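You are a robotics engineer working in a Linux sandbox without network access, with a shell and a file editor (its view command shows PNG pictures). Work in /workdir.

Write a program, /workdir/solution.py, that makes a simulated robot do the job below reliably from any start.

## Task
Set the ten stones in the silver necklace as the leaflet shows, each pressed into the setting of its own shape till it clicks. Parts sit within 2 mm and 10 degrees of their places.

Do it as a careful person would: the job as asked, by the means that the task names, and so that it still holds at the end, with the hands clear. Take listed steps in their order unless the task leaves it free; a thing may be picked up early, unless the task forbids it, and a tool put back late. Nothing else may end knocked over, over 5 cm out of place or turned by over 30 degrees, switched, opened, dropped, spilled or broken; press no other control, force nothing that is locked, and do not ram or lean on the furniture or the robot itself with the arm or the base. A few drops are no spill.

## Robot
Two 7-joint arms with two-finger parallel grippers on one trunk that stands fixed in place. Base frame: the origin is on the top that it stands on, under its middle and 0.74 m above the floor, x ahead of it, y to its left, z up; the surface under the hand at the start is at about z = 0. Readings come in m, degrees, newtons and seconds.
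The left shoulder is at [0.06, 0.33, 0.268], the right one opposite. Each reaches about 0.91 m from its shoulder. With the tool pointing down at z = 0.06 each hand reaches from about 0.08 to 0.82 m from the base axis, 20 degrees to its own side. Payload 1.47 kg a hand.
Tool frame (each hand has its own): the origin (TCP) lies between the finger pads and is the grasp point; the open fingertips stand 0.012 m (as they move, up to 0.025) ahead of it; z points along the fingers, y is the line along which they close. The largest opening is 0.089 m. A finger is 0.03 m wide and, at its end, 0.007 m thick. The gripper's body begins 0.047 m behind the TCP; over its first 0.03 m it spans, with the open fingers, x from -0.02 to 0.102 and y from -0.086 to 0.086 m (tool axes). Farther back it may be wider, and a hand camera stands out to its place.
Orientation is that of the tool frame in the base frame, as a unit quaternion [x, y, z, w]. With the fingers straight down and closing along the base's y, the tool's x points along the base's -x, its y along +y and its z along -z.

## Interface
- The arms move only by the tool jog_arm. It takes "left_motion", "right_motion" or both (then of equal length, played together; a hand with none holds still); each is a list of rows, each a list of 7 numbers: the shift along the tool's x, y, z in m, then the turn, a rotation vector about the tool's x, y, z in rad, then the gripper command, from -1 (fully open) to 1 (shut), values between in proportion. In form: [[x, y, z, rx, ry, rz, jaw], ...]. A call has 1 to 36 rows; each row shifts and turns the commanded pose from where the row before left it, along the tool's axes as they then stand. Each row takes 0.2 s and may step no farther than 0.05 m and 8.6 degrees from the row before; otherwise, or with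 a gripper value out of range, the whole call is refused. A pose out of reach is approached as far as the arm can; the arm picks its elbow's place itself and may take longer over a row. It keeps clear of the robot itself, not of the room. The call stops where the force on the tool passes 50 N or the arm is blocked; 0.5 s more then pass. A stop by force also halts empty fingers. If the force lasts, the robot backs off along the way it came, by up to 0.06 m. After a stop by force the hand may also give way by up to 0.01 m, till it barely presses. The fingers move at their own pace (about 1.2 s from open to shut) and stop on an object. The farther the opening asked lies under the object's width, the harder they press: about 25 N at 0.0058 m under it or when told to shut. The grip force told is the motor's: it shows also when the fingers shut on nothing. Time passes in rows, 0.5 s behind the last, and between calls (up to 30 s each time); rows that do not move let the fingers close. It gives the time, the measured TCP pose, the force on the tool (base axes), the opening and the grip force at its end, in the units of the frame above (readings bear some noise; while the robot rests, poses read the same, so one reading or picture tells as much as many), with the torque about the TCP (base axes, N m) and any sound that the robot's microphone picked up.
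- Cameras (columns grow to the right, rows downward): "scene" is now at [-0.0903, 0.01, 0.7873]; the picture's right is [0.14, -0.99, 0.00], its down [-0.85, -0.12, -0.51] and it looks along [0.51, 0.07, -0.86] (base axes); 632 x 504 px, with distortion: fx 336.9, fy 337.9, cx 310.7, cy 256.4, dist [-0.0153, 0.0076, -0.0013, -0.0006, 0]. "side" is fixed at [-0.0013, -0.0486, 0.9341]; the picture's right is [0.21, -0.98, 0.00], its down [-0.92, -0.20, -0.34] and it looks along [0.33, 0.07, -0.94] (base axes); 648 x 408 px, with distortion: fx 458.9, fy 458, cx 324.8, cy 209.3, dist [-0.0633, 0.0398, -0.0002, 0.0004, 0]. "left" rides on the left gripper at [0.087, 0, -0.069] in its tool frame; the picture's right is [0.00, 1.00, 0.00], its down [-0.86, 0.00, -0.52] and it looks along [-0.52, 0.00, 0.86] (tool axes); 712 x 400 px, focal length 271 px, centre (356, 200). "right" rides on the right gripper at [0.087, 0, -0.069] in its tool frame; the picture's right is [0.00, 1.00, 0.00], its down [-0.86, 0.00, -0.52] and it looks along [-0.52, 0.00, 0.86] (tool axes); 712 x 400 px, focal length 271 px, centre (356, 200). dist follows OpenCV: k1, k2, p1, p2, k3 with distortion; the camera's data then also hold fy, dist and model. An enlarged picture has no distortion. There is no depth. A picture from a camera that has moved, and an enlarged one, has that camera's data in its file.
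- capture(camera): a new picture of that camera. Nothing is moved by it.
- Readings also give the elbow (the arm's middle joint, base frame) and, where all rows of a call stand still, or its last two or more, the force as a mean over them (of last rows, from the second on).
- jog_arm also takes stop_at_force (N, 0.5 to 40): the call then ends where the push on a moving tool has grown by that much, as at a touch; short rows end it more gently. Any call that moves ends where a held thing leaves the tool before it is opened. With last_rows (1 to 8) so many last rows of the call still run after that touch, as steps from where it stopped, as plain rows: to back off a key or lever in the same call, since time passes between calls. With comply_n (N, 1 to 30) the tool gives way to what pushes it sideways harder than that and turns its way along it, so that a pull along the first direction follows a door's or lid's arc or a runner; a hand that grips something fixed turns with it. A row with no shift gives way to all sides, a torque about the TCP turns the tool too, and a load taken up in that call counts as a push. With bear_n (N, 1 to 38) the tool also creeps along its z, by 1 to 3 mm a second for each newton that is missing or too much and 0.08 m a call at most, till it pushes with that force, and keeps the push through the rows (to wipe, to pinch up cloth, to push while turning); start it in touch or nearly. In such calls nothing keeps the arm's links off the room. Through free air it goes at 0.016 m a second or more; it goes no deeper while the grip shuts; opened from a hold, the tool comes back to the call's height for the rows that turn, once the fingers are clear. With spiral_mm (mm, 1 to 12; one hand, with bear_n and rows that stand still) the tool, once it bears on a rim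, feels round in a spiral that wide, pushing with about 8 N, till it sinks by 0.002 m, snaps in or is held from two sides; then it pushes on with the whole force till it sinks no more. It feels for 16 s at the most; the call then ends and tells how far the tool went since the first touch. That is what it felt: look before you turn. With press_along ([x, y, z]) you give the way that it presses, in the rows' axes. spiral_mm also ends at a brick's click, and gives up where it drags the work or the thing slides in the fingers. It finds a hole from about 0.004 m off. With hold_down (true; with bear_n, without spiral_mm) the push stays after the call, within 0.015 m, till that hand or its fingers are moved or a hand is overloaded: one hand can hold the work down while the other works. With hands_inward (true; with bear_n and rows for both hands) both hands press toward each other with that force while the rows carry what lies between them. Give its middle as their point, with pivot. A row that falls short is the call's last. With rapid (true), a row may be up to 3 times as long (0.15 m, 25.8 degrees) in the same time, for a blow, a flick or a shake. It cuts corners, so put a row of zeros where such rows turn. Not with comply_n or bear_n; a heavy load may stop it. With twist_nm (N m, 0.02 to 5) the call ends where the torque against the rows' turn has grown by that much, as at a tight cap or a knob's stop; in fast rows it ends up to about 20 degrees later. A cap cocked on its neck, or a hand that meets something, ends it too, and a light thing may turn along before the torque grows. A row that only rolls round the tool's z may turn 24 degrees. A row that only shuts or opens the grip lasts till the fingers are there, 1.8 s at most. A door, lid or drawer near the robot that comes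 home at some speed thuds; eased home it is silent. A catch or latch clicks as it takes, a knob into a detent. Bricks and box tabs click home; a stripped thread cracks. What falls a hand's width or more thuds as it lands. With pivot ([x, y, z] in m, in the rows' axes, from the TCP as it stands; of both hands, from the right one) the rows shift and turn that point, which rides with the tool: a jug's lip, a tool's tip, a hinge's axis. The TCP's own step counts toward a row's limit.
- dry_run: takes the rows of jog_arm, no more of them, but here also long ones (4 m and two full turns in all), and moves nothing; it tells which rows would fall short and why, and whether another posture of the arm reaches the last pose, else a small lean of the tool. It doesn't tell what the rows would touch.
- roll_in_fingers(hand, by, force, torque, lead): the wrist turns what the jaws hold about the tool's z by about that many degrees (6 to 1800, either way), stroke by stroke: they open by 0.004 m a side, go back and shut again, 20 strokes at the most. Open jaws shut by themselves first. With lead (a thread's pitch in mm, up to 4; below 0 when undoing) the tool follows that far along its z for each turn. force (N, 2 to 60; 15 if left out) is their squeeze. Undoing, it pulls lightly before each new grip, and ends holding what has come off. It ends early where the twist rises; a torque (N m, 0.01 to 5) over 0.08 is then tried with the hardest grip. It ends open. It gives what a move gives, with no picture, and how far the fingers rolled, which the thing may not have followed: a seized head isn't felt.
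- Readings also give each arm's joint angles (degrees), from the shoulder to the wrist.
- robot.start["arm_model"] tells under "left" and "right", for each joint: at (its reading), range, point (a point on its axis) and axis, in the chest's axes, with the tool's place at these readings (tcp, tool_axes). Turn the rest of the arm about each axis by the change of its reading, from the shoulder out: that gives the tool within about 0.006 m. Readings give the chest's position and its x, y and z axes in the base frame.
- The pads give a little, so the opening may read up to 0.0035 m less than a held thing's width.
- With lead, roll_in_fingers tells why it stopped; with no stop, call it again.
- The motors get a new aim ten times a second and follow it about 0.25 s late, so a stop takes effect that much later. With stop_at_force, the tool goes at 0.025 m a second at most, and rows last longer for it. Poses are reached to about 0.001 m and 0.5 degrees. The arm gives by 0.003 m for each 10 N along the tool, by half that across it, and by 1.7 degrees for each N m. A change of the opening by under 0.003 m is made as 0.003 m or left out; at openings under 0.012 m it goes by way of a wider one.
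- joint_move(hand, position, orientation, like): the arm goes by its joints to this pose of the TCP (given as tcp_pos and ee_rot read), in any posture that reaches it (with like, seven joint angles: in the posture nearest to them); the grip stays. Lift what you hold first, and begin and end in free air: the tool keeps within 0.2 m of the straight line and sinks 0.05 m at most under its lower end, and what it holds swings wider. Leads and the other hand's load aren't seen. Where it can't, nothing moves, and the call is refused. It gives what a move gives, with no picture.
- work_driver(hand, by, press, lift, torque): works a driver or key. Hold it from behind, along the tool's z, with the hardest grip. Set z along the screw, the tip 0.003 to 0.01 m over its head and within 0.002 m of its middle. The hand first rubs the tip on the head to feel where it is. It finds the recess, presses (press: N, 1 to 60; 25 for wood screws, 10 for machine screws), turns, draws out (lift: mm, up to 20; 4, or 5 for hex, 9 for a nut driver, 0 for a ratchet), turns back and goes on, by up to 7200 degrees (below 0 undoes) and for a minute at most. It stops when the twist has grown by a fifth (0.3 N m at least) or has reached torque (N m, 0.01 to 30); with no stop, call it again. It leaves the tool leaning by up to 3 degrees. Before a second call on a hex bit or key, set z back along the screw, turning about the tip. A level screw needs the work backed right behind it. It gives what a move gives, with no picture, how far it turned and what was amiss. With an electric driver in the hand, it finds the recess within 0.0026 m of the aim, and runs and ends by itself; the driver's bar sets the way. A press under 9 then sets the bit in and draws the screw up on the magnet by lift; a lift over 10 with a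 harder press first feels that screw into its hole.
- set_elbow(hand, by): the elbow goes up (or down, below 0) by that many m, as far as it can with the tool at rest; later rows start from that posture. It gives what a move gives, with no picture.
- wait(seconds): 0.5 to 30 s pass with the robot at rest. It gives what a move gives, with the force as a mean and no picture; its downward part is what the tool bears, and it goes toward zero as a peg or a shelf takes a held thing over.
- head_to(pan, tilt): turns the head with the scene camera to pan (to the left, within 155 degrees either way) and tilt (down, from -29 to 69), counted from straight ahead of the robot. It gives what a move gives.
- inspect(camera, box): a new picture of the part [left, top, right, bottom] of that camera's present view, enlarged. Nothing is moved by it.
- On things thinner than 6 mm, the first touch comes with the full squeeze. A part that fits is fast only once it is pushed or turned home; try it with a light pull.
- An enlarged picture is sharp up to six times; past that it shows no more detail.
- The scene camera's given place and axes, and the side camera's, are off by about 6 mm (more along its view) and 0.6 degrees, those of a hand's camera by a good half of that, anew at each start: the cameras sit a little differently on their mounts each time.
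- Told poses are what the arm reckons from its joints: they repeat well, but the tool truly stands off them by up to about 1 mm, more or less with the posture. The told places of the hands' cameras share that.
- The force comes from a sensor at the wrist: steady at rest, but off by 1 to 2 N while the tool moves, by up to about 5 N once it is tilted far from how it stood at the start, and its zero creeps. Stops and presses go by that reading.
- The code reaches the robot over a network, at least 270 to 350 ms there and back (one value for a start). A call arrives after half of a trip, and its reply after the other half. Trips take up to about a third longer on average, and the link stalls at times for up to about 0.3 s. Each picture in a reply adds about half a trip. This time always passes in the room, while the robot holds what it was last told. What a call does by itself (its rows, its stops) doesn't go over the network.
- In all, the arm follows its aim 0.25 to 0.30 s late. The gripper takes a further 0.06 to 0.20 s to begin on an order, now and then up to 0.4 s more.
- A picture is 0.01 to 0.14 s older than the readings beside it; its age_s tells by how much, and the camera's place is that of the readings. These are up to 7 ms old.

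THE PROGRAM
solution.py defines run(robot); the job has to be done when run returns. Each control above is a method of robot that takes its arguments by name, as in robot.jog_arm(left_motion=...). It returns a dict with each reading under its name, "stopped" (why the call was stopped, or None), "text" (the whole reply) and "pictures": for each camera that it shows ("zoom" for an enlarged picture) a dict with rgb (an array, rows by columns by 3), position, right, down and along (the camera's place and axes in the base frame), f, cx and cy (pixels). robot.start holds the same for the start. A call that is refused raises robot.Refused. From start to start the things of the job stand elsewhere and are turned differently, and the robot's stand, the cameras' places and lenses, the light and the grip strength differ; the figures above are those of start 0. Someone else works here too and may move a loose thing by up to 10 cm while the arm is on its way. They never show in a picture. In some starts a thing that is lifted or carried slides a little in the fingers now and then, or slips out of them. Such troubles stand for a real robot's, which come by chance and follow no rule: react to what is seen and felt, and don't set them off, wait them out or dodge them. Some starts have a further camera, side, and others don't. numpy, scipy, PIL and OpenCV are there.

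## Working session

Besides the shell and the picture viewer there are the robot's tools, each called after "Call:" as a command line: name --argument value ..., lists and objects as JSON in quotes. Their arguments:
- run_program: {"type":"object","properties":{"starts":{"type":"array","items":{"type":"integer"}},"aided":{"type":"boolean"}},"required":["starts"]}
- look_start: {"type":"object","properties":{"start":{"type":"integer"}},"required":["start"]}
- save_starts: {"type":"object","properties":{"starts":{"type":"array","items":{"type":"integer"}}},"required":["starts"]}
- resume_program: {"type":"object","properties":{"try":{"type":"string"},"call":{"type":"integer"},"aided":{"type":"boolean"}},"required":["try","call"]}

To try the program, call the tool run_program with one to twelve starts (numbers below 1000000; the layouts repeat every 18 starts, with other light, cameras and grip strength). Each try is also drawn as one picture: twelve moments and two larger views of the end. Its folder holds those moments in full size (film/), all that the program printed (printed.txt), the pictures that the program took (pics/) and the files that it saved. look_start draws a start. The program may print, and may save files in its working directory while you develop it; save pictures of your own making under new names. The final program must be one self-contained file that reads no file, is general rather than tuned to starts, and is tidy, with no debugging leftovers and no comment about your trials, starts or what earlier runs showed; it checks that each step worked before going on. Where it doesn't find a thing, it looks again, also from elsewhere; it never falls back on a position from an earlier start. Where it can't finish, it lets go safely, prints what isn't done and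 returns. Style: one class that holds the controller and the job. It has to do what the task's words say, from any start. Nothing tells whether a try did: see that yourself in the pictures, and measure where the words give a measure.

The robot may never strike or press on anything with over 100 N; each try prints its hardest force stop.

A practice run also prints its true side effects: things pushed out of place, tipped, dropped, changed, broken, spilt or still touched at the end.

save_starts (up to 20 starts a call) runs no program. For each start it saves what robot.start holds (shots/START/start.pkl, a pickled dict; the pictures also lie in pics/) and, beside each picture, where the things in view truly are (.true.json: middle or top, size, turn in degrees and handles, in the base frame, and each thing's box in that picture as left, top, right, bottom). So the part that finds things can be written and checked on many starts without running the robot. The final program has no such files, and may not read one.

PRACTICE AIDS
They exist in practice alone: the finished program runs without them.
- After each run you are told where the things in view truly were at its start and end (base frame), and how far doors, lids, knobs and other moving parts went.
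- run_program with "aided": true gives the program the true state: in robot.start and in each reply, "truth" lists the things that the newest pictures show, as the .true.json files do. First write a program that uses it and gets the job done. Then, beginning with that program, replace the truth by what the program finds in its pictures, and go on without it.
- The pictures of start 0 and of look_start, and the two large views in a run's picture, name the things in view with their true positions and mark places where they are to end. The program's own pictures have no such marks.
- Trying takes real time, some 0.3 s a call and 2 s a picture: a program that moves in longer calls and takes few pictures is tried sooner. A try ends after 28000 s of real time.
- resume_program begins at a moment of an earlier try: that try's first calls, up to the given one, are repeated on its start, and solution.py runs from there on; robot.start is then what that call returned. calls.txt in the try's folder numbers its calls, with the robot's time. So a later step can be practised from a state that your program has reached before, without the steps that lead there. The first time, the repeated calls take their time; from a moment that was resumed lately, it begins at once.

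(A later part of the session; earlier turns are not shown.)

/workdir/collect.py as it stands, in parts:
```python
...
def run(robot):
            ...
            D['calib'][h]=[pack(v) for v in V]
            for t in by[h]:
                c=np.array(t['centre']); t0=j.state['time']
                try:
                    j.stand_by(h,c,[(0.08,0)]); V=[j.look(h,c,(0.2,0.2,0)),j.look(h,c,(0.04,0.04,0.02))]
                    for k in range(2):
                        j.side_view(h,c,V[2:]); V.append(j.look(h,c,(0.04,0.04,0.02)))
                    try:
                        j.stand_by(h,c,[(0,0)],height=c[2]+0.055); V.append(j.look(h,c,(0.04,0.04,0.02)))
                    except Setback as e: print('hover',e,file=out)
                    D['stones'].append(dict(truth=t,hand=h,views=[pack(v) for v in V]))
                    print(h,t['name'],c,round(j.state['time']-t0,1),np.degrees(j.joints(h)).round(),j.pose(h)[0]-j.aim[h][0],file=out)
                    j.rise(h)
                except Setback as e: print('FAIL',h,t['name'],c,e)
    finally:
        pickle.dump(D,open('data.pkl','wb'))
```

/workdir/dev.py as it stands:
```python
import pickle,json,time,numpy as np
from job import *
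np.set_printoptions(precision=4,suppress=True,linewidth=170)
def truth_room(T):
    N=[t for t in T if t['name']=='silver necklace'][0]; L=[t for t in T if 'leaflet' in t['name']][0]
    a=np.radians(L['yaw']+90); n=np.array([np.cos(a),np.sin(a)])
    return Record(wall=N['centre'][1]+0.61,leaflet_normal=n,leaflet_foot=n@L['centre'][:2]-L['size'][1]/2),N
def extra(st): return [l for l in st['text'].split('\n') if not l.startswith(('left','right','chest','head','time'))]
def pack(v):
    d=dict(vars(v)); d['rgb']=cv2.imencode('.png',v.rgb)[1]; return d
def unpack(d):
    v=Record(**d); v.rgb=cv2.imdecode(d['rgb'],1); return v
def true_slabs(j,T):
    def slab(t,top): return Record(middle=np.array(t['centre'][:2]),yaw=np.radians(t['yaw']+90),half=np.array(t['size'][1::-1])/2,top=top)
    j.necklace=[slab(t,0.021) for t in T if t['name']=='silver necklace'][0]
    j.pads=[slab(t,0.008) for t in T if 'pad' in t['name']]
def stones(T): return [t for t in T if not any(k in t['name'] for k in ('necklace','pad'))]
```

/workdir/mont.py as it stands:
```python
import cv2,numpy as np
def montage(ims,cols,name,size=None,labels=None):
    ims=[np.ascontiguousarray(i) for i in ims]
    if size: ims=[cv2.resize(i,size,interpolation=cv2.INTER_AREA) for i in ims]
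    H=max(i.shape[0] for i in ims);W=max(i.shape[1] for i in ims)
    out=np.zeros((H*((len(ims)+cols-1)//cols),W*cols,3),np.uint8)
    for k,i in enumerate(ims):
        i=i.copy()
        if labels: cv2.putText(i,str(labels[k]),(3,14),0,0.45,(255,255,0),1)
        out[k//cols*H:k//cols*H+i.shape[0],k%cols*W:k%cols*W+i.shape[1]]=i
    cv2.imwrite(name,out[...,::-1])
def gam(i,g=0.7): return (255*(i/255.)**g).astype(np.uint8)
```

Call:
run_program --starts '[16]' --aided true

```text
start 16: the program ran to its end; ended at 206 s after 138 calls; force stops 0; side effects: none; picture: runs/012_start16/film.png
truly, at the start (base frame, m): large oval turquoise middle [0.223, 0.285, 0.015], turned 163.0 degrees; amber drop middle [0.253, -0.131, 0.009], turned 50.0 degrees; oval amethyst middle [0.231, -0.253, 0.014], turned -83.0 degrees; oval amethyst middle [0.13, 0.178, 0.01], turned 136.0 degrees; square jade middle [0.272, 0.246, 0.014], turned -141.0 degrees; square jade middle [0.286, -0.235, 0.014], turned -90.0 degrees; six-sided lapis middle [0.204, -0.162, 0.014], turned 174.0 degrees; six-sided lapis middle [0.124, 0.223, 0.008], turned 80.0 degrees; round carnelian middle [0.332, 0.238, 0.006], turned 67.0 degrees; round carnelian middle [0.285, -0.197, 0.014], turned -129.0 degrees; necklace leaflet middle [0.51, -0.04, 0.133], turned -87.0 degrees; silver necklace middle [0.26, 0.02, 0.013], turned -90.0 degrees; grey stone pad middle [0.23, -0.205, 0.004], turned -90.0 degrees; cream stone pad middle [0.223, 0.238, 0.004], turned -88.0 degrees
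truly, at the end (base frame, m): large oval turquoise middle [0.223, 0.285, 0.015], turned 163.0 degrees; amber drop middle [0.253, -0.131, 0.009], turned 50.0 degrees; oval amethyst middle [0.231, -0.253, 0.014], turned -83.0 degrees; oval amethyst middle [0.13, 0.178, 0.01], turned 136.0 degrees; square jade middle [0.272, 0.246, 0.014], turned -141.0 degrees; square jade middle [0.286, -0.235, 0.014], turned -90.0 degrees; six-sided lapis middle [0.204, -0.162, 0.014], turned 174.0 degrees; six-sided lapis middle [0.124, 0.223, 0.008], turned 80.0 degrees; round carnelian middle [0.332, 0.238, 0.006], turned 67.0 degrees; round carnelian middle [0.285, -0.197, 0.014], turned -129.0 degrees; grey stone pad middle [0.23, -0.205, 0.004], turned -90.0 degrees; silver necklace middle [0.26, 0.02, 0.013], turned -90.0 degrees; necklace leaflet middle [0.51, -0.04, 0.133], turned -87.0 degrees; cream stone pad middle [0.223, 0.238, 0.004], turned -88.0 degrees
```

```bash
cd /workdir; cat runs/012_start16/out.txt; cat > showd.py <<'EOF'
import sys,glob
from dev import *
from mont import *
R=sys.argv[1]; D=pickle.load(open(R+'/data.pkl','rb'))
montage([gam(unpack(v).rgb) for v in D['scene']]+[gam(unpack(v).rgb) for h in D['calib'] for v in D['calib'][h]],4,'v/a.png',size=(450,300))
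ims=[]
for s in D['stones']:
    V=[gam(unpack(v).rgb) for v in s['views']]
    ims+=[cv2.resize(V[0][:,156:556],(190,190),interpolation=cv2.INTER_AREA)]+[cv2.resize(v[:,156:556],(190,190),interpolation=cv2.INTER_AREA) for v in V[1:]]+[np.zeros((190,190,3),np.uint8)]*(5-len(V))
montage(ims,10,'v/b.png')
EOF
python3 showd.py runs/012_start16
```

```text
right large oval turquoise [0.223 0.285 0.015] 16.0 [  54.   46.   30.   82.  -25.   58. -121.] [-0.0005 -0.0001 -0.0003]
hover the right arm finds no free way
right oval amethyst [0.13  0.178 0.01 ] 9.3 [ 40.  12.  29. 132.  -9.  38.  45.] [ 0.0004 -0.0001  0.0004]
right square jade [0.272 0.246 0.014] 15.5 [ 50.  41.  26.  90. -21.  54. -53.] [-0.0006 -0.0001 -0.0007]
hover the right arm finds no free way
right six-sided lapis [0.124 0.223 0.008] 17.6 [  11.   32.   64.  123.  -40.   49. -141.] [-0.0006  0.0002 -0.0004]
hover the right arm finds no free way
right round carnelian [0.332 0.238 0.006] 12.3 [ 38.  20.  24. 120. -12.  42.  99.] [ 0.0001 -0.0002 -0.0004]
hover the left arm finds no free way
left amber drop [ 0.253 -0.131  0.009] 12.2 [ 40.  40.  26.  90. -20.  55. -33.] [ 0.0003 -0.0002 -0.0003]
left oval amethyst [ 0.231 -0.253  0.014] 13.8 [  50.   41.   29.   92.  -23.   54. -123.] [-0.0001 -0.0002 -0.0001]
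left square jade [ 0.286 -0.235  0.014] 12.7 [ 50.  40.  23.  91. -18.  53.  64.] [-0.0002 -0.0004  0.    ]
left six-sided lapis [ 0.204 -0.162  0.014] 15.5 [ 30.  29.  46. 117. -29.  46. -71.] [0.0006 0.0005 0.0003]
left round carnelian [ 0.285 -0.197  0.014] 14.1 [ 44.  33.  26. 102. -18.  49. -72.] [0.0006 0.0005 0.0001]
```

View /workdir/v/a.png

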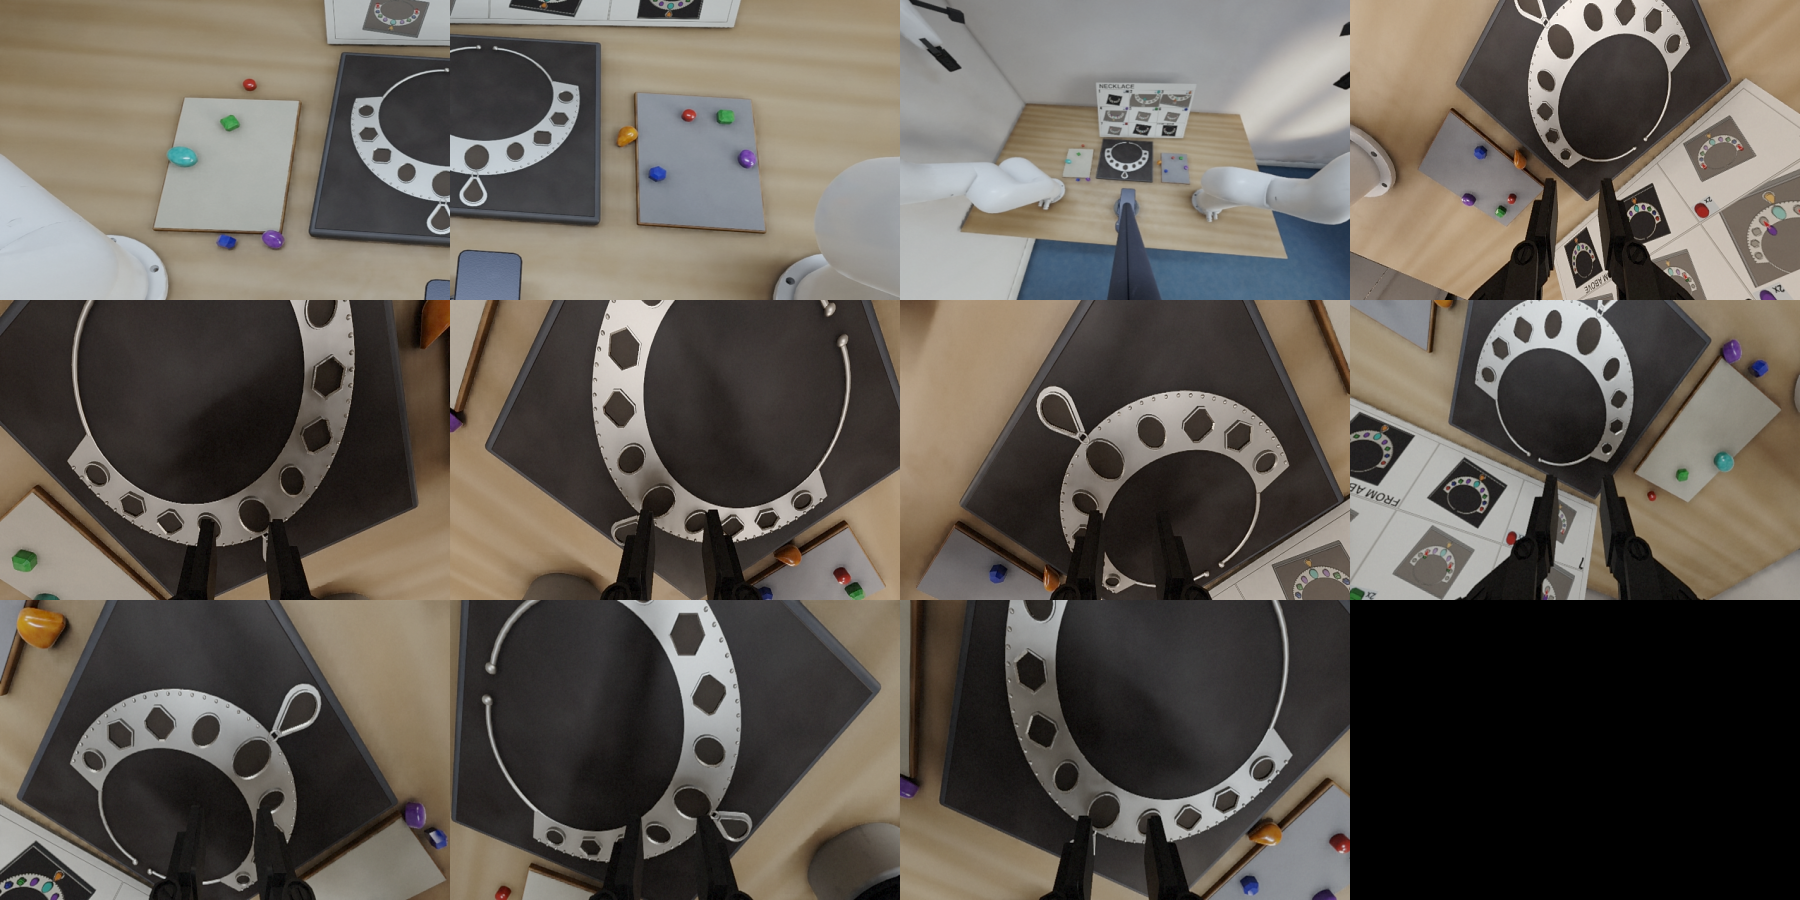

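View /workdir/v/b.png

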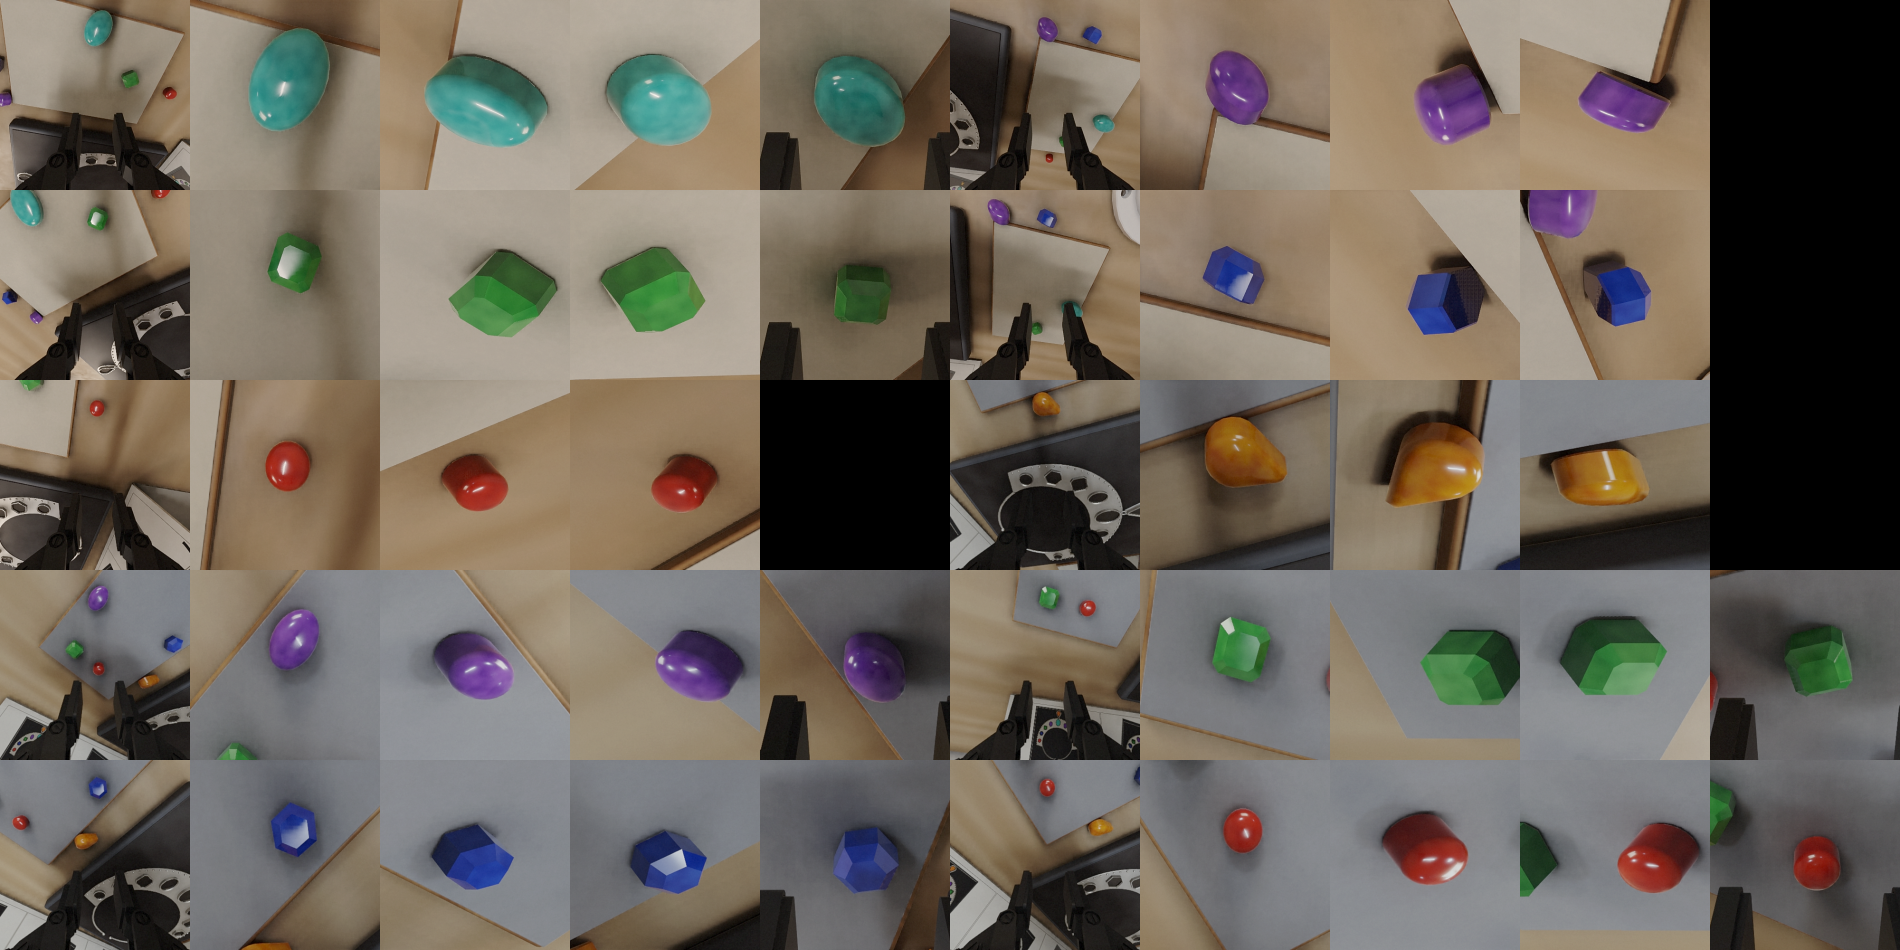

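```bash
cd /workdir; sed -i 's/j.stand_by(h,c,\[(0,0)\],height=c\[2\]+0.055); V/j.stand_by(h,c,[(0,0)]); j.glide(h,np.r_[c[:2],c[2]+0.05]); V/' collect.py; grep -n "0.05\]" collect.py
```

```text
36:                        j.stand_by(h,c,[(0,0)]); j.glide(h,np.r_[c[:2],c[2]+0.05]); V.append(j.look(h,c,(0.04,0.04,0.02)))
```

Call:
run_program --starts '[19,20,21,22,23,26,27,28,31,32,33,35]' --aided true

```text
start 19: the program ran to its end; ended at 218 s after 157 calls; force stops 0; side effects: none; picture: runs/013_start19/film.png
truly, at the start (base frame, m): large oval turquoise middle [0.293, 0.268, 0.007], turned -102.0 degrees; amber drop middle [0.303, -0.243, 0.014], turned -16.0 degrees; oval amethyst middle [0.263, -0.31, 0.014], turned -95.0 degrees; oval amethyst middle [0.237, 0.249, 0.014], turned 89.0 degrees; square jade middle [0.306, 0.124, 0.01], turned 43.0 degrees; square jade middle [0.336, -0.285, 0.014], turned -90.0 degrees; six-sided lapis middle [0.281, -0.18, 0.006], turned -147.0 degrees; six-sided lapis middle [0.197, 0.15, 0.014], turned 43.0 degrees; round carnelian middle [0.357, 0.104, 0.006], turned -61.0 degrees; round carnelian middle [0.336, -0.225, 0.014], turned -80.0 degrees; necklace leaflet middle [0.569, -0.027, 0.133], turned -88.0 degrees; grey stone pad middle [0.28, -0.255, 0.004], turned -90.0 degrees; cream stone pad middle [0.273, 0.192, 0.004], turned -88.0 degrees; silver necklace middle [0.31, -0.03, 0.013], turned -90.0 degrees
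truly, at the end (base frame, m): large oval turquoise middle [0.293, 0.268, 0.007], turned -102.0 degrees; amber drop middle [0.303, -0.243, 0.014], turned -16.0 degrees; oval amethyst middle [0.263, -0.31, 0.014], turned -95.0 degrees; oval amethyst middle [0.237, 0.249, 0.014], turned 89.0 degrees; square jade middle [0.306, 0.124, 0.01], turned 43.0 degrees; square jade middle [0.336, -0.285, 0.014], turned -90.0 degrees; six-sided lapis middle [0.281, -0.18, 0.006], turned -147.0 degrees; six-sided lapis middle [0.197, 0.15, 0.014], turned 43.0 degrees; round carnelian middle [0.357, 0.104, 0.006], turned -61.0 degrees; round carnelian middle [0.336, -0.225, 0.014], turned -80.0 degrees; grey stone pad middle [0.28, -0.255, 0.004], turned -90.0 degrees; silver necklace middle [0.31, -0.03, 0.013], turned -90.0 degrees; necklace leaflet middle [0.569, -0.027, 0.133], turned -88.0 degrees; cream stone pad middle [0.273, 0.192, 0.004], turned -88.0 degrees

start 20: the program ran to its end; ended at 218 s after 158 calls; force stops 0; side effects: none; picture: runs/013_start20/film.png
truly, at the start (base frame, m): large oval turquoise middle [0.427, 0.178, 0.007], turned 117.0 degrees; amber drop middle [0.344, -0.188, 0.014], turned -75.0 degrees; oval amethyst middle [0.27, -0.118, 0.006], turned -85.0 degrees; oval amethyst middle [0.404, 0.315, 0.014], turned -123.0 degrees; square jade middle [0.273, 0.253, 0.014], turned -77.0 degrees; square jade middle [0.386, -0.235, 0.014], turned -90.0 degrees; six-sided lapis middle [0.338, -0.233, 0.014], turned -16.0 degrees; six-sided lapis middle [0.216, 0.309, 0.006], turned 88.0 degrees; round carnelian middle [0.248, 0.217, 0.014], turned 14.0 degrees; round carnelian middle [0.423, -0.277, 0.006],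 turned -169.0 degrees; grey stone pad middle [0.33, -0.205, 0.004], turned -90.0 degrees; necklace leaflet middle [0.608, -0.054, 0.133], turned -92.0 degrees; silver necklace middle [0.36, 0.02, 0.013], turned -90.0 degrees; cream stone pad middle [0.325, 0.266, 0.004], turned -93.0 degrees
truly, at the end (base frame, m): large oval turquoise middle [0.427, 0.178, 0.007], turned 117.0 degrees; amber drop middle [0.344, -0.188, 0.014], turned -75.0 degrees; oval amethyst middle [0.27, -0.118, 0.006], turned -85.0 degrees; oval amethyst middle [0.404, 0.315, 0.014], turned -123.0 degrees; square jade middle [0.273, 0.253, 0.014], turned -77.0 degrees; square jade middle [0.386, -0.235, 0.014], turned -90.0 degrees; six-sided lapis middle [0.338, -0.233, 0.014], turned -16.0 degrees; six-sided lapis middle [0.216, 0.309, 0.006], turned 88.0 degrees; round carnelian middle [0.248, 0.217, 0.014], turned 14.0 degrees; round carnelian middle [0.423, -0.277, 0.006], turned -169.0 degrees; grey stone pad middle [0.33, -0.205, 0.004], turned -90.0 degrees; silver necklace middle [0.36, 0.02, 0.013], turned -90.0 degrees; necklace leaflet middle [0.608, -0.054, 0.133], turned -92.0 degrees

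start 21: the program ran to its end; ended at 215 s after 157 calls; force stops 0; side effects: none; picture: runs/013_start21/film.png
truly, at the start (base frame, m): large oval turquoise middle [0.411, 0.176, 0.012], turned 82.0 degrees; amber drop middle [0.368, -0.188, 0.014], turned 157.0 degrees; oval amethyst middle [0.35, -0.257, 0.014], turned 158.0 degrees; oval amethyst middle [0.356, 0.322, 0.006], turned 27.0 degrees; square jade middle [0.354, 0.194, 0.014], turned -145.0 degrees; square jade middle [0.404, -0.246, 0.014], turned -65.0 degrees; six-sided lapis middle [0.339, -0.132, 0.006], turned 40.0 degrees; six-sided lapis middle [0.413, 0.319, 0.006], turned 93.0 degrees; round carnelian middle [0.228, 0.278, 0.006], turned -44.0 degrees; round carnelian middle [0.263, -0.172, 0.006], turned 133.0 degrees; cream stone pad middle [0.33, 0.245, 0.004], turned -90.0 degrees; necklace leaflet middle [0.605, -0.068, 0.133], turned -87.0 degrees; silver necklace middle [0.36, 0.02, 0.013], turned -90.0 degrees; grey stone pad middle [0.34, -0.243, 0.004], turned -65.0 degrees
truly, at the end (base frame, m): large oval turquoise middle [0.411, 0.176, 0.012], turned 82.0 degrees; amber drop middle [0.368, -0.188, 0.014], turned 157.0 degrees; oval amethyst middle [0.35, -0.257, 0.014], turned 158.0 degrees; oval amethyst middle [0.356, 0.322, 0.006], turned 27.0 degrees; square jade middle [0.354, 0.194, 0.014], turned -145.0 degrees; square jade middle [0.404, -0.246, 0.014], turned -65.0 degrees; six-sided lapis middle [0.339, -0.132, 0.006], turned 40.0 degrees; six-sided lapis middle [0.413, 0.319, 0.006], turned 93.0 degrees; round carnelian middle [0.228, 0.278, 0.006], turned -44.0 degrees; round carnelian middle [0.263, -0.172, 0.006], turned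 133.0 degrees; grey stone pad middle [0.34, -0.243, 0.004], turned -65.0 degrees; silver necklace middle [0.36, 0.02, 0.013], turned -90.0 degrees; necklace leaflet middle [0.605, -0.068, 0.133], turned -87.0 degrees; cream stone pad middle [0.33, 0.245, 0.004], turned -90.0 degrees

start 22: the program ran to its end; ended at 219 s after 156 calls; force stops 0; side effects: none; picture: runs/013_start22/film.png
truly, at the start (base frame, m): large oval turquoise middle [0.337, 0.134, 0.015], turned -58.0 degrees; amber drop middle [0.272, -0.256, 0.014], turned 40.0 degrees; oval amethyst middle [0.284, -0.301, 0.014], turned -2.0 degrees; oval amethyst middle [0.373, 0.188, 0.011], turned -77.0 degrees; square jade middle [0.275, 0.153, 0.014], turned -105.0 degrees; square jade middle [0.336, -0.285, 0.014], turned -90.0 degrees; six-sided lapis middle [0.237, -0.197, 0.014], turned -10.0 degrees; six-sided lapis middle [0.292, 0.271, 0.006], turned -132.0 degrees; round carnelian middle [0.193, 0.269, 0.006], turned -39.0 degrees; round carnelian middle [0.38, -0.197, 0.006], turned -88.0 degrees; necklace leaflet middle [0.576, -0.017, 0.133], turned -88.0 degrees; grey stone pad middle [0.28, -0.255, 0.004], turned -90.0 degrees; silver necklace middle [0.31, -0.03, 0.013], turned -90.0 degrees; cream stone pad middle [0.28, 0.195, 0.004], turned -90.0 degrees
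truly, at the end (base frame, m): large oval turquoise middle [0.337, 0.134, 0.015], turned -58.0 degrees; amber drop middle [0.272, -0.256, 0.014], turned 40.0 degrees; oval amethyst middle [0.284, -0.301, 0.014], turned -2.0 degrees; oval amethyst middle [0.373, 0.188, 0.011], turned -77.0 degrees; square jade middle [0.275, 0.153, 0.014], turned -105.0 degrees; square jade middle [0.336, -0.285, 0.014], turned -90.0 degrees; six-sided lapis middle [0.237, -0.197, 0.014], turned -10.0 degrees; six-sided lapis middle [0.292, 0.271, 0.006], turned -132.0 degrees; round carnelian middle [0.193, 0.269, 0.006], turned -39.0 degrees; round carnelian middle [0.38, -0.197, 0.006], turned -88.0 degrees; grey stone pad middle [0.28, -0.255, 0.004], turned -90.0 degrees; silver necklace middle [0.31, -0.03, 0.013], turned -90.0 degrees; necklace leaflet middle [0.576, -0.017, 0.133], turned -88.0 degrees; cream stone pad middle [0.28, 0.195, 0.004], turned -90.0 degrees

start 23: the program ran to its end; ended at 200 s after 144 calls; force stops 0; side effects: none; picture: runs/013_start23/film.png
truly, at the start (base frame, m): large oval turquoise middle [0.286, 0.215, 0.015], turned -90.0 degrees; amber drop middle [0.24, -0.239, 0.014], turned -118.0 degrees; oval amethyst middle [0.204, -0.141, 0.014], turned 67.0 degrees; oval amethyst middle [0.131, 0.171, 0.006], turned -178.0 degrees; square jade middle [0.232, 0.22, 0.014], turned 162.0 degrees; square jade middle [0.291, -0.243, 0.014], turned -97.0 degrees; six-sided lapis middle [0.206, -0.185, 0.014], turned 114.0 degrees; six-sided lapis middle [0.177, 0.283, 0.014], turned 119.0 degrees; round carnelian middle [0.33, 0.207, 0.006], turned 41.0 degrees; round carnelian middle [0.178, -0.276, 0.007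], turned -9.0 degrees; necklace leaflet middle [0.533, 0.039, 0.133], turned -90.0 degrees; silver necklace middle [0.26, 0.02, 0.013], turned -90.0 degrees; cream stone pad middle [0.23, 0.245, 0.004], turned -90.0 degrees; grey stone pad middle [0.239, -0.206, 0.004], turned -97.0 degrees
truly, at the end (base frame, m): large oval turquoise middle [0.286, 0.215, 0.015], turned -90.0 degrees; amber drop middle [0.24, -0.239, 0.014], turned -118.0 degrees; oval amethyst middle [0.204, -0.141, 0.014], turned 67.0 degrees; oval amethyst middle [0.131, 0.171, 0.006], turned -178.0 degrees; square jade middle [0.232, 0.22, 0.014], turned 162.0 degrees; square jade middle [0.291, -0.243, 0.014], turned -97.0 degrees; six-sided lapis middle [0.206, -0.185, 0.014], turned 114.0 degrees; six-sided lapis middle [0.177, 0.283, 0.014], turned 119.0 degrees; round carnelian middle [0.33, 0.207, 0.006], turned 41.0 degrees; round carnelian middle [0.178, -0.276, 0.007], turned -9.0 degrees; grey stone pad middle [0.239, -0.206, 0.004], turned -97.0 degrees; silver necklace middle [0.26, 0.02, 0.013], turned -90.0 degrees; necklace leaflet middle [0.533, 0.039, 0.133], turned -90.0 degrees; cream stone pad middle [0.23, 0.245, 0.004], turned -90.0 degrees

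start 26: the program ran to its end; ended at 229 s after 153 calls; force stops 0; side effects: none; picture: runs/013_start26/film.png
truly, at the start (base frame, m): large oval turquoise middle [0.201, 0.183, 0.015], turned -63.0 degrees; amber drop middle [0.213, -0.253, 0.014], turned -47.0 degrees; oval amethyst middle [0.175, -0.278, 0.014], turned -35.0 degrees; oval amethyst middle [0.132, 0.135, 0.01], turned -71.0 degrees; square jade middle [0.226, 0.135, 0.014], turned -36.0 degrees; square jade middle [0.296, -0.329, 0.014], turned -79.0 degrees; six-sided lapis middle [0.269, -0.216, 0.006], turned 67.0 degrees; six-sided lapis middle [0.308, 0.217, 0.006], turned -98.0 degrees; round carnelian middle [0.262, 0.211, 0.007], turned -179.0 degrees; round carnelian middle [0.325, -0.316, 0.014], turned -162.0 degrees; necklace leaflet middle [0.51, -0.111, 0.133], turned -91.0 degrees; silver necklace middle [0.26, -0.08, 0.013], turned -90.0 degrees; cream stone pad middle [0.227, 0.136, 0.004], turned -88.0 degrees; grey stone pad middle [0.235, -0.31, 0.004], turned -79.0 degrees
truly, at the end (base frame, m): large oval turquoise middle [0.201, 0.183, 0.015], turned -63.0 degrees; amber drop middle [0.213, -0.253, 0.014], turned -47.0 degrees; oval amethyst middle [0.175, -0.278, 0.014], turned -35.0 degrees; oval amethyst middle [0.132, 0.135, 0.01], turned -71.0 degrees; square jade middle [0.226, 0.135, 0.014], turned -36.0 degrees; square jade middle [0.296, -0.329, 0.014], turned -79.0 degrees; six-sided lapis middle [0.269, -0.216, 0.006], turned 67.0 degrees; six-sided lapis middle [0.308, 0.217, 0.006], turned -98.0 degrees; round carnelian middle [0.262, 0.211, 0.007], turned -179.0 degrees; round carnelian middle [0.325, -0.316, 0.014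], turned -162.0 degrees; grey stone pad middle [0.235, -0.31, 0.004], turned -79.0 degrees; silver necklace middle [0.26, -0.08, 0.013], turned -90.0 degrees; necklace leaflet middle [0.51, -0.111, 0.133], turned -91.0 degrees

start 27: the program ran to its end; ended at 214 s after 158 calls; force stops 0; side effects: none; picture: runs/013_start27/film.png
truly, at the start (base frame, m): large oval turquoise middle [0.376, 0.179, 0.012], turned -95.0 degrees; amber drop middle [0.268, -0.259, 0.014], turned -85.0 degrees; oval amethyst middle [0.224, -0.285, 0.014], turned -115.0 degrees; oval amethyst middle [0.349, 0.279, 0.006], turned 113.0 degrees; square jade middle [0.266, 0.135, 0.014], turned -170.0 degrees; square jade middle [0.336, -0.285, 0.014], turned -90.0 degrees; six-sided lapis middle [0.276, -0.2, 0.014], turned -153.0 degrees; six-sided lapis middle [0.232, 0.272, 0.006], turned -84.0 degrees; round carnelian middle [0.315, 0.236, 0.014], turned -82.0 degrees; round carnelian middle [0.379, -0.288, 0.006], turned -65.0 degrees; necklace leaflet middle [0.57, 0.058, 0.133], turned -87.0 degrees; cream stone pad middle [0.28, 0.195, 0.004], turned -90.0 degrees; silver necklace middle [0.31, -0.03, 0.013], turned -90.0 degrees; grey stone pad middle [0.28, -0.255, 0.004], turned -90.0 degrees
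truly, at the end (base frame, m): large oval turquoise middle [0.376, 0.179, 0.012], turned -95.0 degrees; amber drop middle [0.268, -0.259, 0.014], turned -85.0 degrees; oval amethyst middle [0.224, -0.285, 0.014], turned -115.0 degrees; oval amethyst middle [0.439, 0.265, 0.006], turned 111.0 degrees; square jade middle [0.266, 0.135, 0.014], turned -170.0 degrees; square jade middle [0.336, -0.285, 0.014], turned -90.0 degrees; six-sided lapis middle [0.276, -0.2, 0.014], turned -153.0 degrees; six-sided lapis middle [0.232, 0.272, 0.006], turned -84.0 degrees; round carnelian middle [0.315, 0.236, 0.014], turned -82.0 degrees; round carnelian middle [0.379, -0.288, 0.006], turned -65.0 degrees; grey stone pad middle [0.28, -0.255, 0.004], turned -90.0 degrees; silver necklace middle [0.31, -0.03, 0.013], turned -90.0 degrees; necklace leaflet middle [0.57, 0.058, 0.133], turned -87.0 degrees

start 28: the program ran to its end; ended at 220 s after 159 calls; force stops 0; side effects: none; picture: runs/013_start28/film.png
truly, at the start (base frame, m): large oval turquoise middle [0.396, 0.137, 0.015], turned 172.0 degrees; amber drop middle [0.324, -0.192, 0.014], turned 33.0 degrees; oval amethyst middle [0.274, -0.279, 0.014], turned -116.0 degrees; oval amethyst middle [0.247, 0.238, 0.014], turned 18.0 degrees; square jade middle [0.333, 0.14, 0.014], turned -83.0 degrees; square jade middle [0.386, -0.28, 0.014], turned -91.0 degrees; six-sided lapis middle [0.335, -0.234, 0.014], turned -9.0 degrees; six-sided lapis middle [0.292, 0.271, 0.006], turned -5.0 degrees; round carnelian middle [0.399, 0.255, 0.014], turned 27.0 degrees; round carnelian middle [0.333, -0.338, 0.006], turned -33.0 degrees; cream stone pad middle [0.334, 0.194, 0.004],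 turned -89.0 degrees; necklace leaflet middle [0.633, 0.011, 0.133], turned -90.0 degrees; grey stone pad middle [0.331, -0.25, 0.004], turned -91.0 degrees; silver necklace middle [0.36, -0.03, 0.013], turned -90.0 degrees
truly, at the end (base frame, m): large oval turquoise middle [0.396, 0.137, 0.015], turned 172.0 degrees; amber drop middle [0.324, -0.192, 0.014], turned 33.0 degrees; oval amethyst middle [0.274, -0.279, 0.014], turned -116.0 degrees; oval amethyst middle [0.247, 0.238, 0.014], turned 18.0 degrees; square jade middle [0.333, 0.14, 0.014], turned -83.0 degrees; square jade middle [0.386, -0.28, 0.014], turned -91.0 degrees; six-sided lapis middle [0.335, -0.234, 0.014], turned -9.0 degrees; six-sided lapis middle [0.292, 0.271, 0.006], turned -5.0 degrees; round carnelian middle [0.399, 0.255, 0.014], turned 27.0 degrees; round carnelian middle [0.333, -0.338, 0.006], turned -33.0 degrees; grey stone pad middle [0.331, -0.25, 0.004], turned -91.0 degrees; silver necklace middle [0.36, -0.03, 0.013], turned -90.0 degrees; necklace leaflet middle [0.633, 0.011, 0.133], turned -90.0 degrees; cream stone pad middle [0.334, 0.194, 0.004], turned -89.0 degrees

start 31: the program ran to its end; ended at 232 s after 159 calls; force stops 0; side effects: none; picture: runs/013_start31/film.png
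truly, at the start (base frame, m): large oval turquoise middle [0.394, 0.224, 0.015], turned -99.0 degrees; amber drop middle [0.356, -0.186, 0.014], turned -54.0 degrees; oval amethyst middle [0.36, -0.139, 0.01], turned -41.0 degrees; oval amethyst middle [0.298, 0.305, 0.014], turned 136.0 degrees; square jade middle [0.267, 0.23, 0.014], turned -90.0 degrees; square jade middle [0.391, -0.242, 0.014], turned -95.0 degrees; six-sided lapis middle [0.299, -0.24, 0.014], turned 104.0 degrees; six-sided lapis middle [0.365, 0.316, 0.009], turned -149.0 degrees; round carnelian middle [0.228, 0.222, 0.006], turned 151.0 degrees; round carnelian middle [0.461, -0.196, 0.007], turned 85.0 degrees; silver necklace middle [0.36, 0.02, 0.013], turned -90.0 degrees; necklace leaflet middle [0.631, 0.007, 0.133], turned -90.0 degrees; grey stone pad middle [0.337, -0.208, 0.004], turned -95.0 degrees; cream stone pad middle [0.33, 0.245, 0.004], turned -90.0 degrees
truly, at the end (base frame, m): large oval turquoise middle [0.394, 0.224, 0.015], turned -99.0 degrees; amber drop middle [0.356, -0.186, 0.014], turned -54.0 degrees; oval amethyst middle [0.36, -0.139, 0.01], turned -41.0 degrees; oval amethyst middle [0.298, 0.305, 0.014], turned 136.0 degrees; square jade middle [0.267, 0.23, 0.014], turned -90.0 degrees; square jade middle [0.391, -0.242, 0.014], turned -95.0 degrees; six-sided lapis middle [0.299, -0.24, 0.014], turned 104.0 degrees; six-sided lapis middle [0.365, 0.316, 0.009], turned -149.0 degrees; round carnelian middle [0.228, 0.222, 0.006], turned 151.0 degrees; round carnelian middle [0.461, -0.196, 0.007], turned 85.0 degrees; grey stone pad middle [0.337, -0.208, 0.004], turned -95.0 degrees; silver necklace middle [0.36, 0.02, 0.013], turned -90.0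 degrees; necklace leaflet middle [0.631, 0.007, 0.133], turned -90.0 degrees

start 32: the program ran to its end; ended at 208 s after 151 calls; force stops 0; side effects: none; picture: runs/013_start32/film.png
truly, at the start (base frame, m): large oval turquoise middle [0.195, 0.165, 0.015], turned -90.0 degrees; amber drop middle [0.25, -0.28, 0.014], turned -42.0 degrees; oval amethyst middle [0.294, -0.263, 0.014], turned 108.0 degrees; oval amethyst middle [0.382, 0.264, 0.01], turned 175.0 degrees; square jade middle [0.251, 0.189, 0.014], turned 33.0 degrees; square jade middle [0.336, -0.285, 0.014], turned -90.0 degrees; six-sided lapis middle [0.224, -0.225, 0.014], turned -70.0 degrees; six-sided lapis middle [0.371, 0.221, 0.014], turned -94.0 degrees; round carnelian middle [0.334, 0.272, 0.006], turned 93.0 degrees; round carnelian middle [0.234, -0.331, 0.007], turned -3.0 degrees; cream stone pad middle [0.282, 0.207, 0.004], turned -96.0 degrees; necklace leaflet middle [0.563, -0.062, 0.133], turned -87.0 degrees; silver necklace middle [0.31, -0.03, 0.013], turned -90.0 degrees; grey stone pad middle [0.28, -0.255, 0.004], turned -90.0 degrees
truly, at the end (base frame, m): large oval turquoise middle [0.195, 0.165, 0.015], turned -90.0 degrees; amber drop middle [0.25, -0.28, 0.014], turned -42.0 degrees; oval amethyst middle [0.294, -0.263, 0.014], turned 108.0 degrees; oval amethyst middle [0.382, 0.264, 0.01], turned 175.0 degrees; square jade middle [0.251, 0.189, 0.014], turned 33.0 degrees; square jade middle [0.336, -0.285, 0.014], turned -90.0 degrees; six-sided lapis middle [0.224, -0.225, 0.014], turned -70.0 degrees; six-sided lapis middle [0.371, 0.221, 0.014], turned -94.0 degrees; round carnelian middle [0.334, 0.272, 0.006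], turned 93.0 degrees; round carnelian middle [0.234, -0.331, 0.007], turned -3.0 degrees; grey stone pad middle [0.28, -0.255, 0.004], turned -90.0 degrees; silver necklace middle [0.31, -0.03, 0.013], turned -90.0 degrees; necklace leaflet middle [0.563, -0.062, 0.133], turned -87.0 degrees; cream stone pad middle [0.282, 0.207, 0.004], turned -96.0 degrees

start 33: the program ran to its end; ended at 212 s after 155 calls; force stops 0; side effects: none; picture: runs/013_start33/film.png
truly, at the start (base frame, m): large oval turquoise middle [0.354, 0.16, 0.015], turned 17.0 degrees; amber drop middle [0.278, -0.25, 0.014], turned 143.0 degrees; oval amethyst middle [0.325, -0.211, 0.014], turned -137.0 degrees; oval amethyst middle [0.206, 0.214, 0.014], turned -21.0 degrees; square jade middle [0.305, 0.165, 0.014], turned -17.0 degrees; square jade middle [0.335, -0.267, 0.014], turned -86.0 degrees; six-sided lapis middle [0.229, -0.233, 0.014], turned -102.0 degrees; six-sided lapis middle [0.243, 0.268, 0.006], turned -5.0 degrees; round carnelian middle [0.394, 0.23, 0.006], turned 12.0 degrees; round carnelian middle [0.373, -0.189, 0.006], turned -118.0 degrees; necklace leaflet middle [0.554, 0.101, 0.133], turned -88.0 degrees; cream stone pad middle [0.287, 0.197, 0.004], turned -89.0 degrees; grey stone pad middle [0.277, -0.242, 0.004], turned -86.0 degrees; silver necklace middle [0.31, -0.03, 0.013], turned -90.0 degrees
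truly, at the end (base frame, m): large oval turquoise middle [0.354, 0.16, 0.015], turned 17.0 degrees; amber drop middle [0.278, -0.25, 0.014], turned 143.0 degrees; oval amethyst middle [0.325, -0.211, 0.014], turned -137.0 degrees; oval amethyst middle [0.206, 0.214, 0.014], turned -21.0 degrees; square jade middle [0.305, 0.165, 0.014], turned -17.0 degrees; square jade middle [0.295, -0.214, 0.014], turned -109.0 degrees; six-sided lapis middle [0.229, -0.233, 0.014], turned -102.0 degrees; six-sided lapis middle [0.243, 0.268, 0.006], turned -5.0 degrees; round carnelian middle [0.394, 0.23, 0.006], turned 12.0 degrees; round carnelian middle [0.373, -0.189, 0.006], turned -118.0 degrees; grey stone pad middle [0.277, -0.242, 0.004], turned -86.0 degrees; silver necklace middle [0.31, -0.03, 0.013], turned -90.0 degrees; necklace leaflet middle [0.554, 0.101, 0.133], turned -88.0 degrees; cream stone pad middle [0.287, 0.197, 0.004], turned -89.0 degrees

start 35: the program ran to its end; ended at 238 s after 157 calls; force stops 0; side effects: none; picture: runs/013_start35/film.png
truly, at the start (base frame, m): large oval turquoise middle [0.365, 0.338, 0.015], turned 125.0 degrees; amber drop middle [0.329, -0.075, 0.014], turned -104.0 degrees; oval amethyst middle [0.23, -0.079, 0.014], turned 146.0 degrees; oval amethyst middle [0.247, 0.407, 0.014], turned 141.0 degrees; square jade middle [0.302, 0.319, 0.014], turned 129.0 degrees; square jade middle [0.341, -0.133, 0.014], turned -88.0 degrees; six-sided lapis middle [0.215, -0.032, 0.008], turned -178.0 degrees; six-sided lapis middle [0.382, 0.271, 0.006], turned 166.0 degrees; round carnelian middle [0.382, 0.419, 0.006], turned -172.0 degrees; round carnelian middle [0.267, -0.162, 0.014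], turned 115.0 degrees; necklace leaflet middle [0.567, 0.176, 0.133], turned -88.0 degrees; cream stone pad middle [0.28, 0.345, 0.004], turned -90.0 degrees; silver necklace middle [0.31, 0.12, 0.013], turned -90.0 degrees; grey stone pad middle [0.284, -0.105, 0.004], turned -88.0 degrees
truly, at the end (base frame, m): large oval turquoise middle [0.365, 0.338, 0.015], turned 125.0 degrees; amber drop middle [0.329, -0.075, 0.014], turned -104.0 degrees; oval amethyst middle [0.23, -0.079, 0.014], turned 146.0 degrees; oval amethyst middle [0.247, 0.407, 0.014], turned 141.0 degrees; square jade middle [0.302, 0.319, 0.014], turned 129.0 degrees; square jade middle [0.341, -0.133, 0.014], turned -88.0 degrees; six-sided lapis middle [0.215, -0.032, 0.008], turned -178.0 degrees; six-sided lapis middle [0.382, 0.271, 0.006], turned 166.0 degrees; round carnelian middle [0.382, 0.419, 0.006], turned -172.0 degrees; round carnelian middle [0.267, -0.162, 0.014], turned 115.0 degrees; grey stone pad middle [0.284, -0.105, 0.004], turned -88.0 degrees; silver necklace middle [0.31, 0.12, 0.013], turned -90.0 degrees; necklace leaflet middle [0.567, 0.176, 0.133], turned -88.0 degrees
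```

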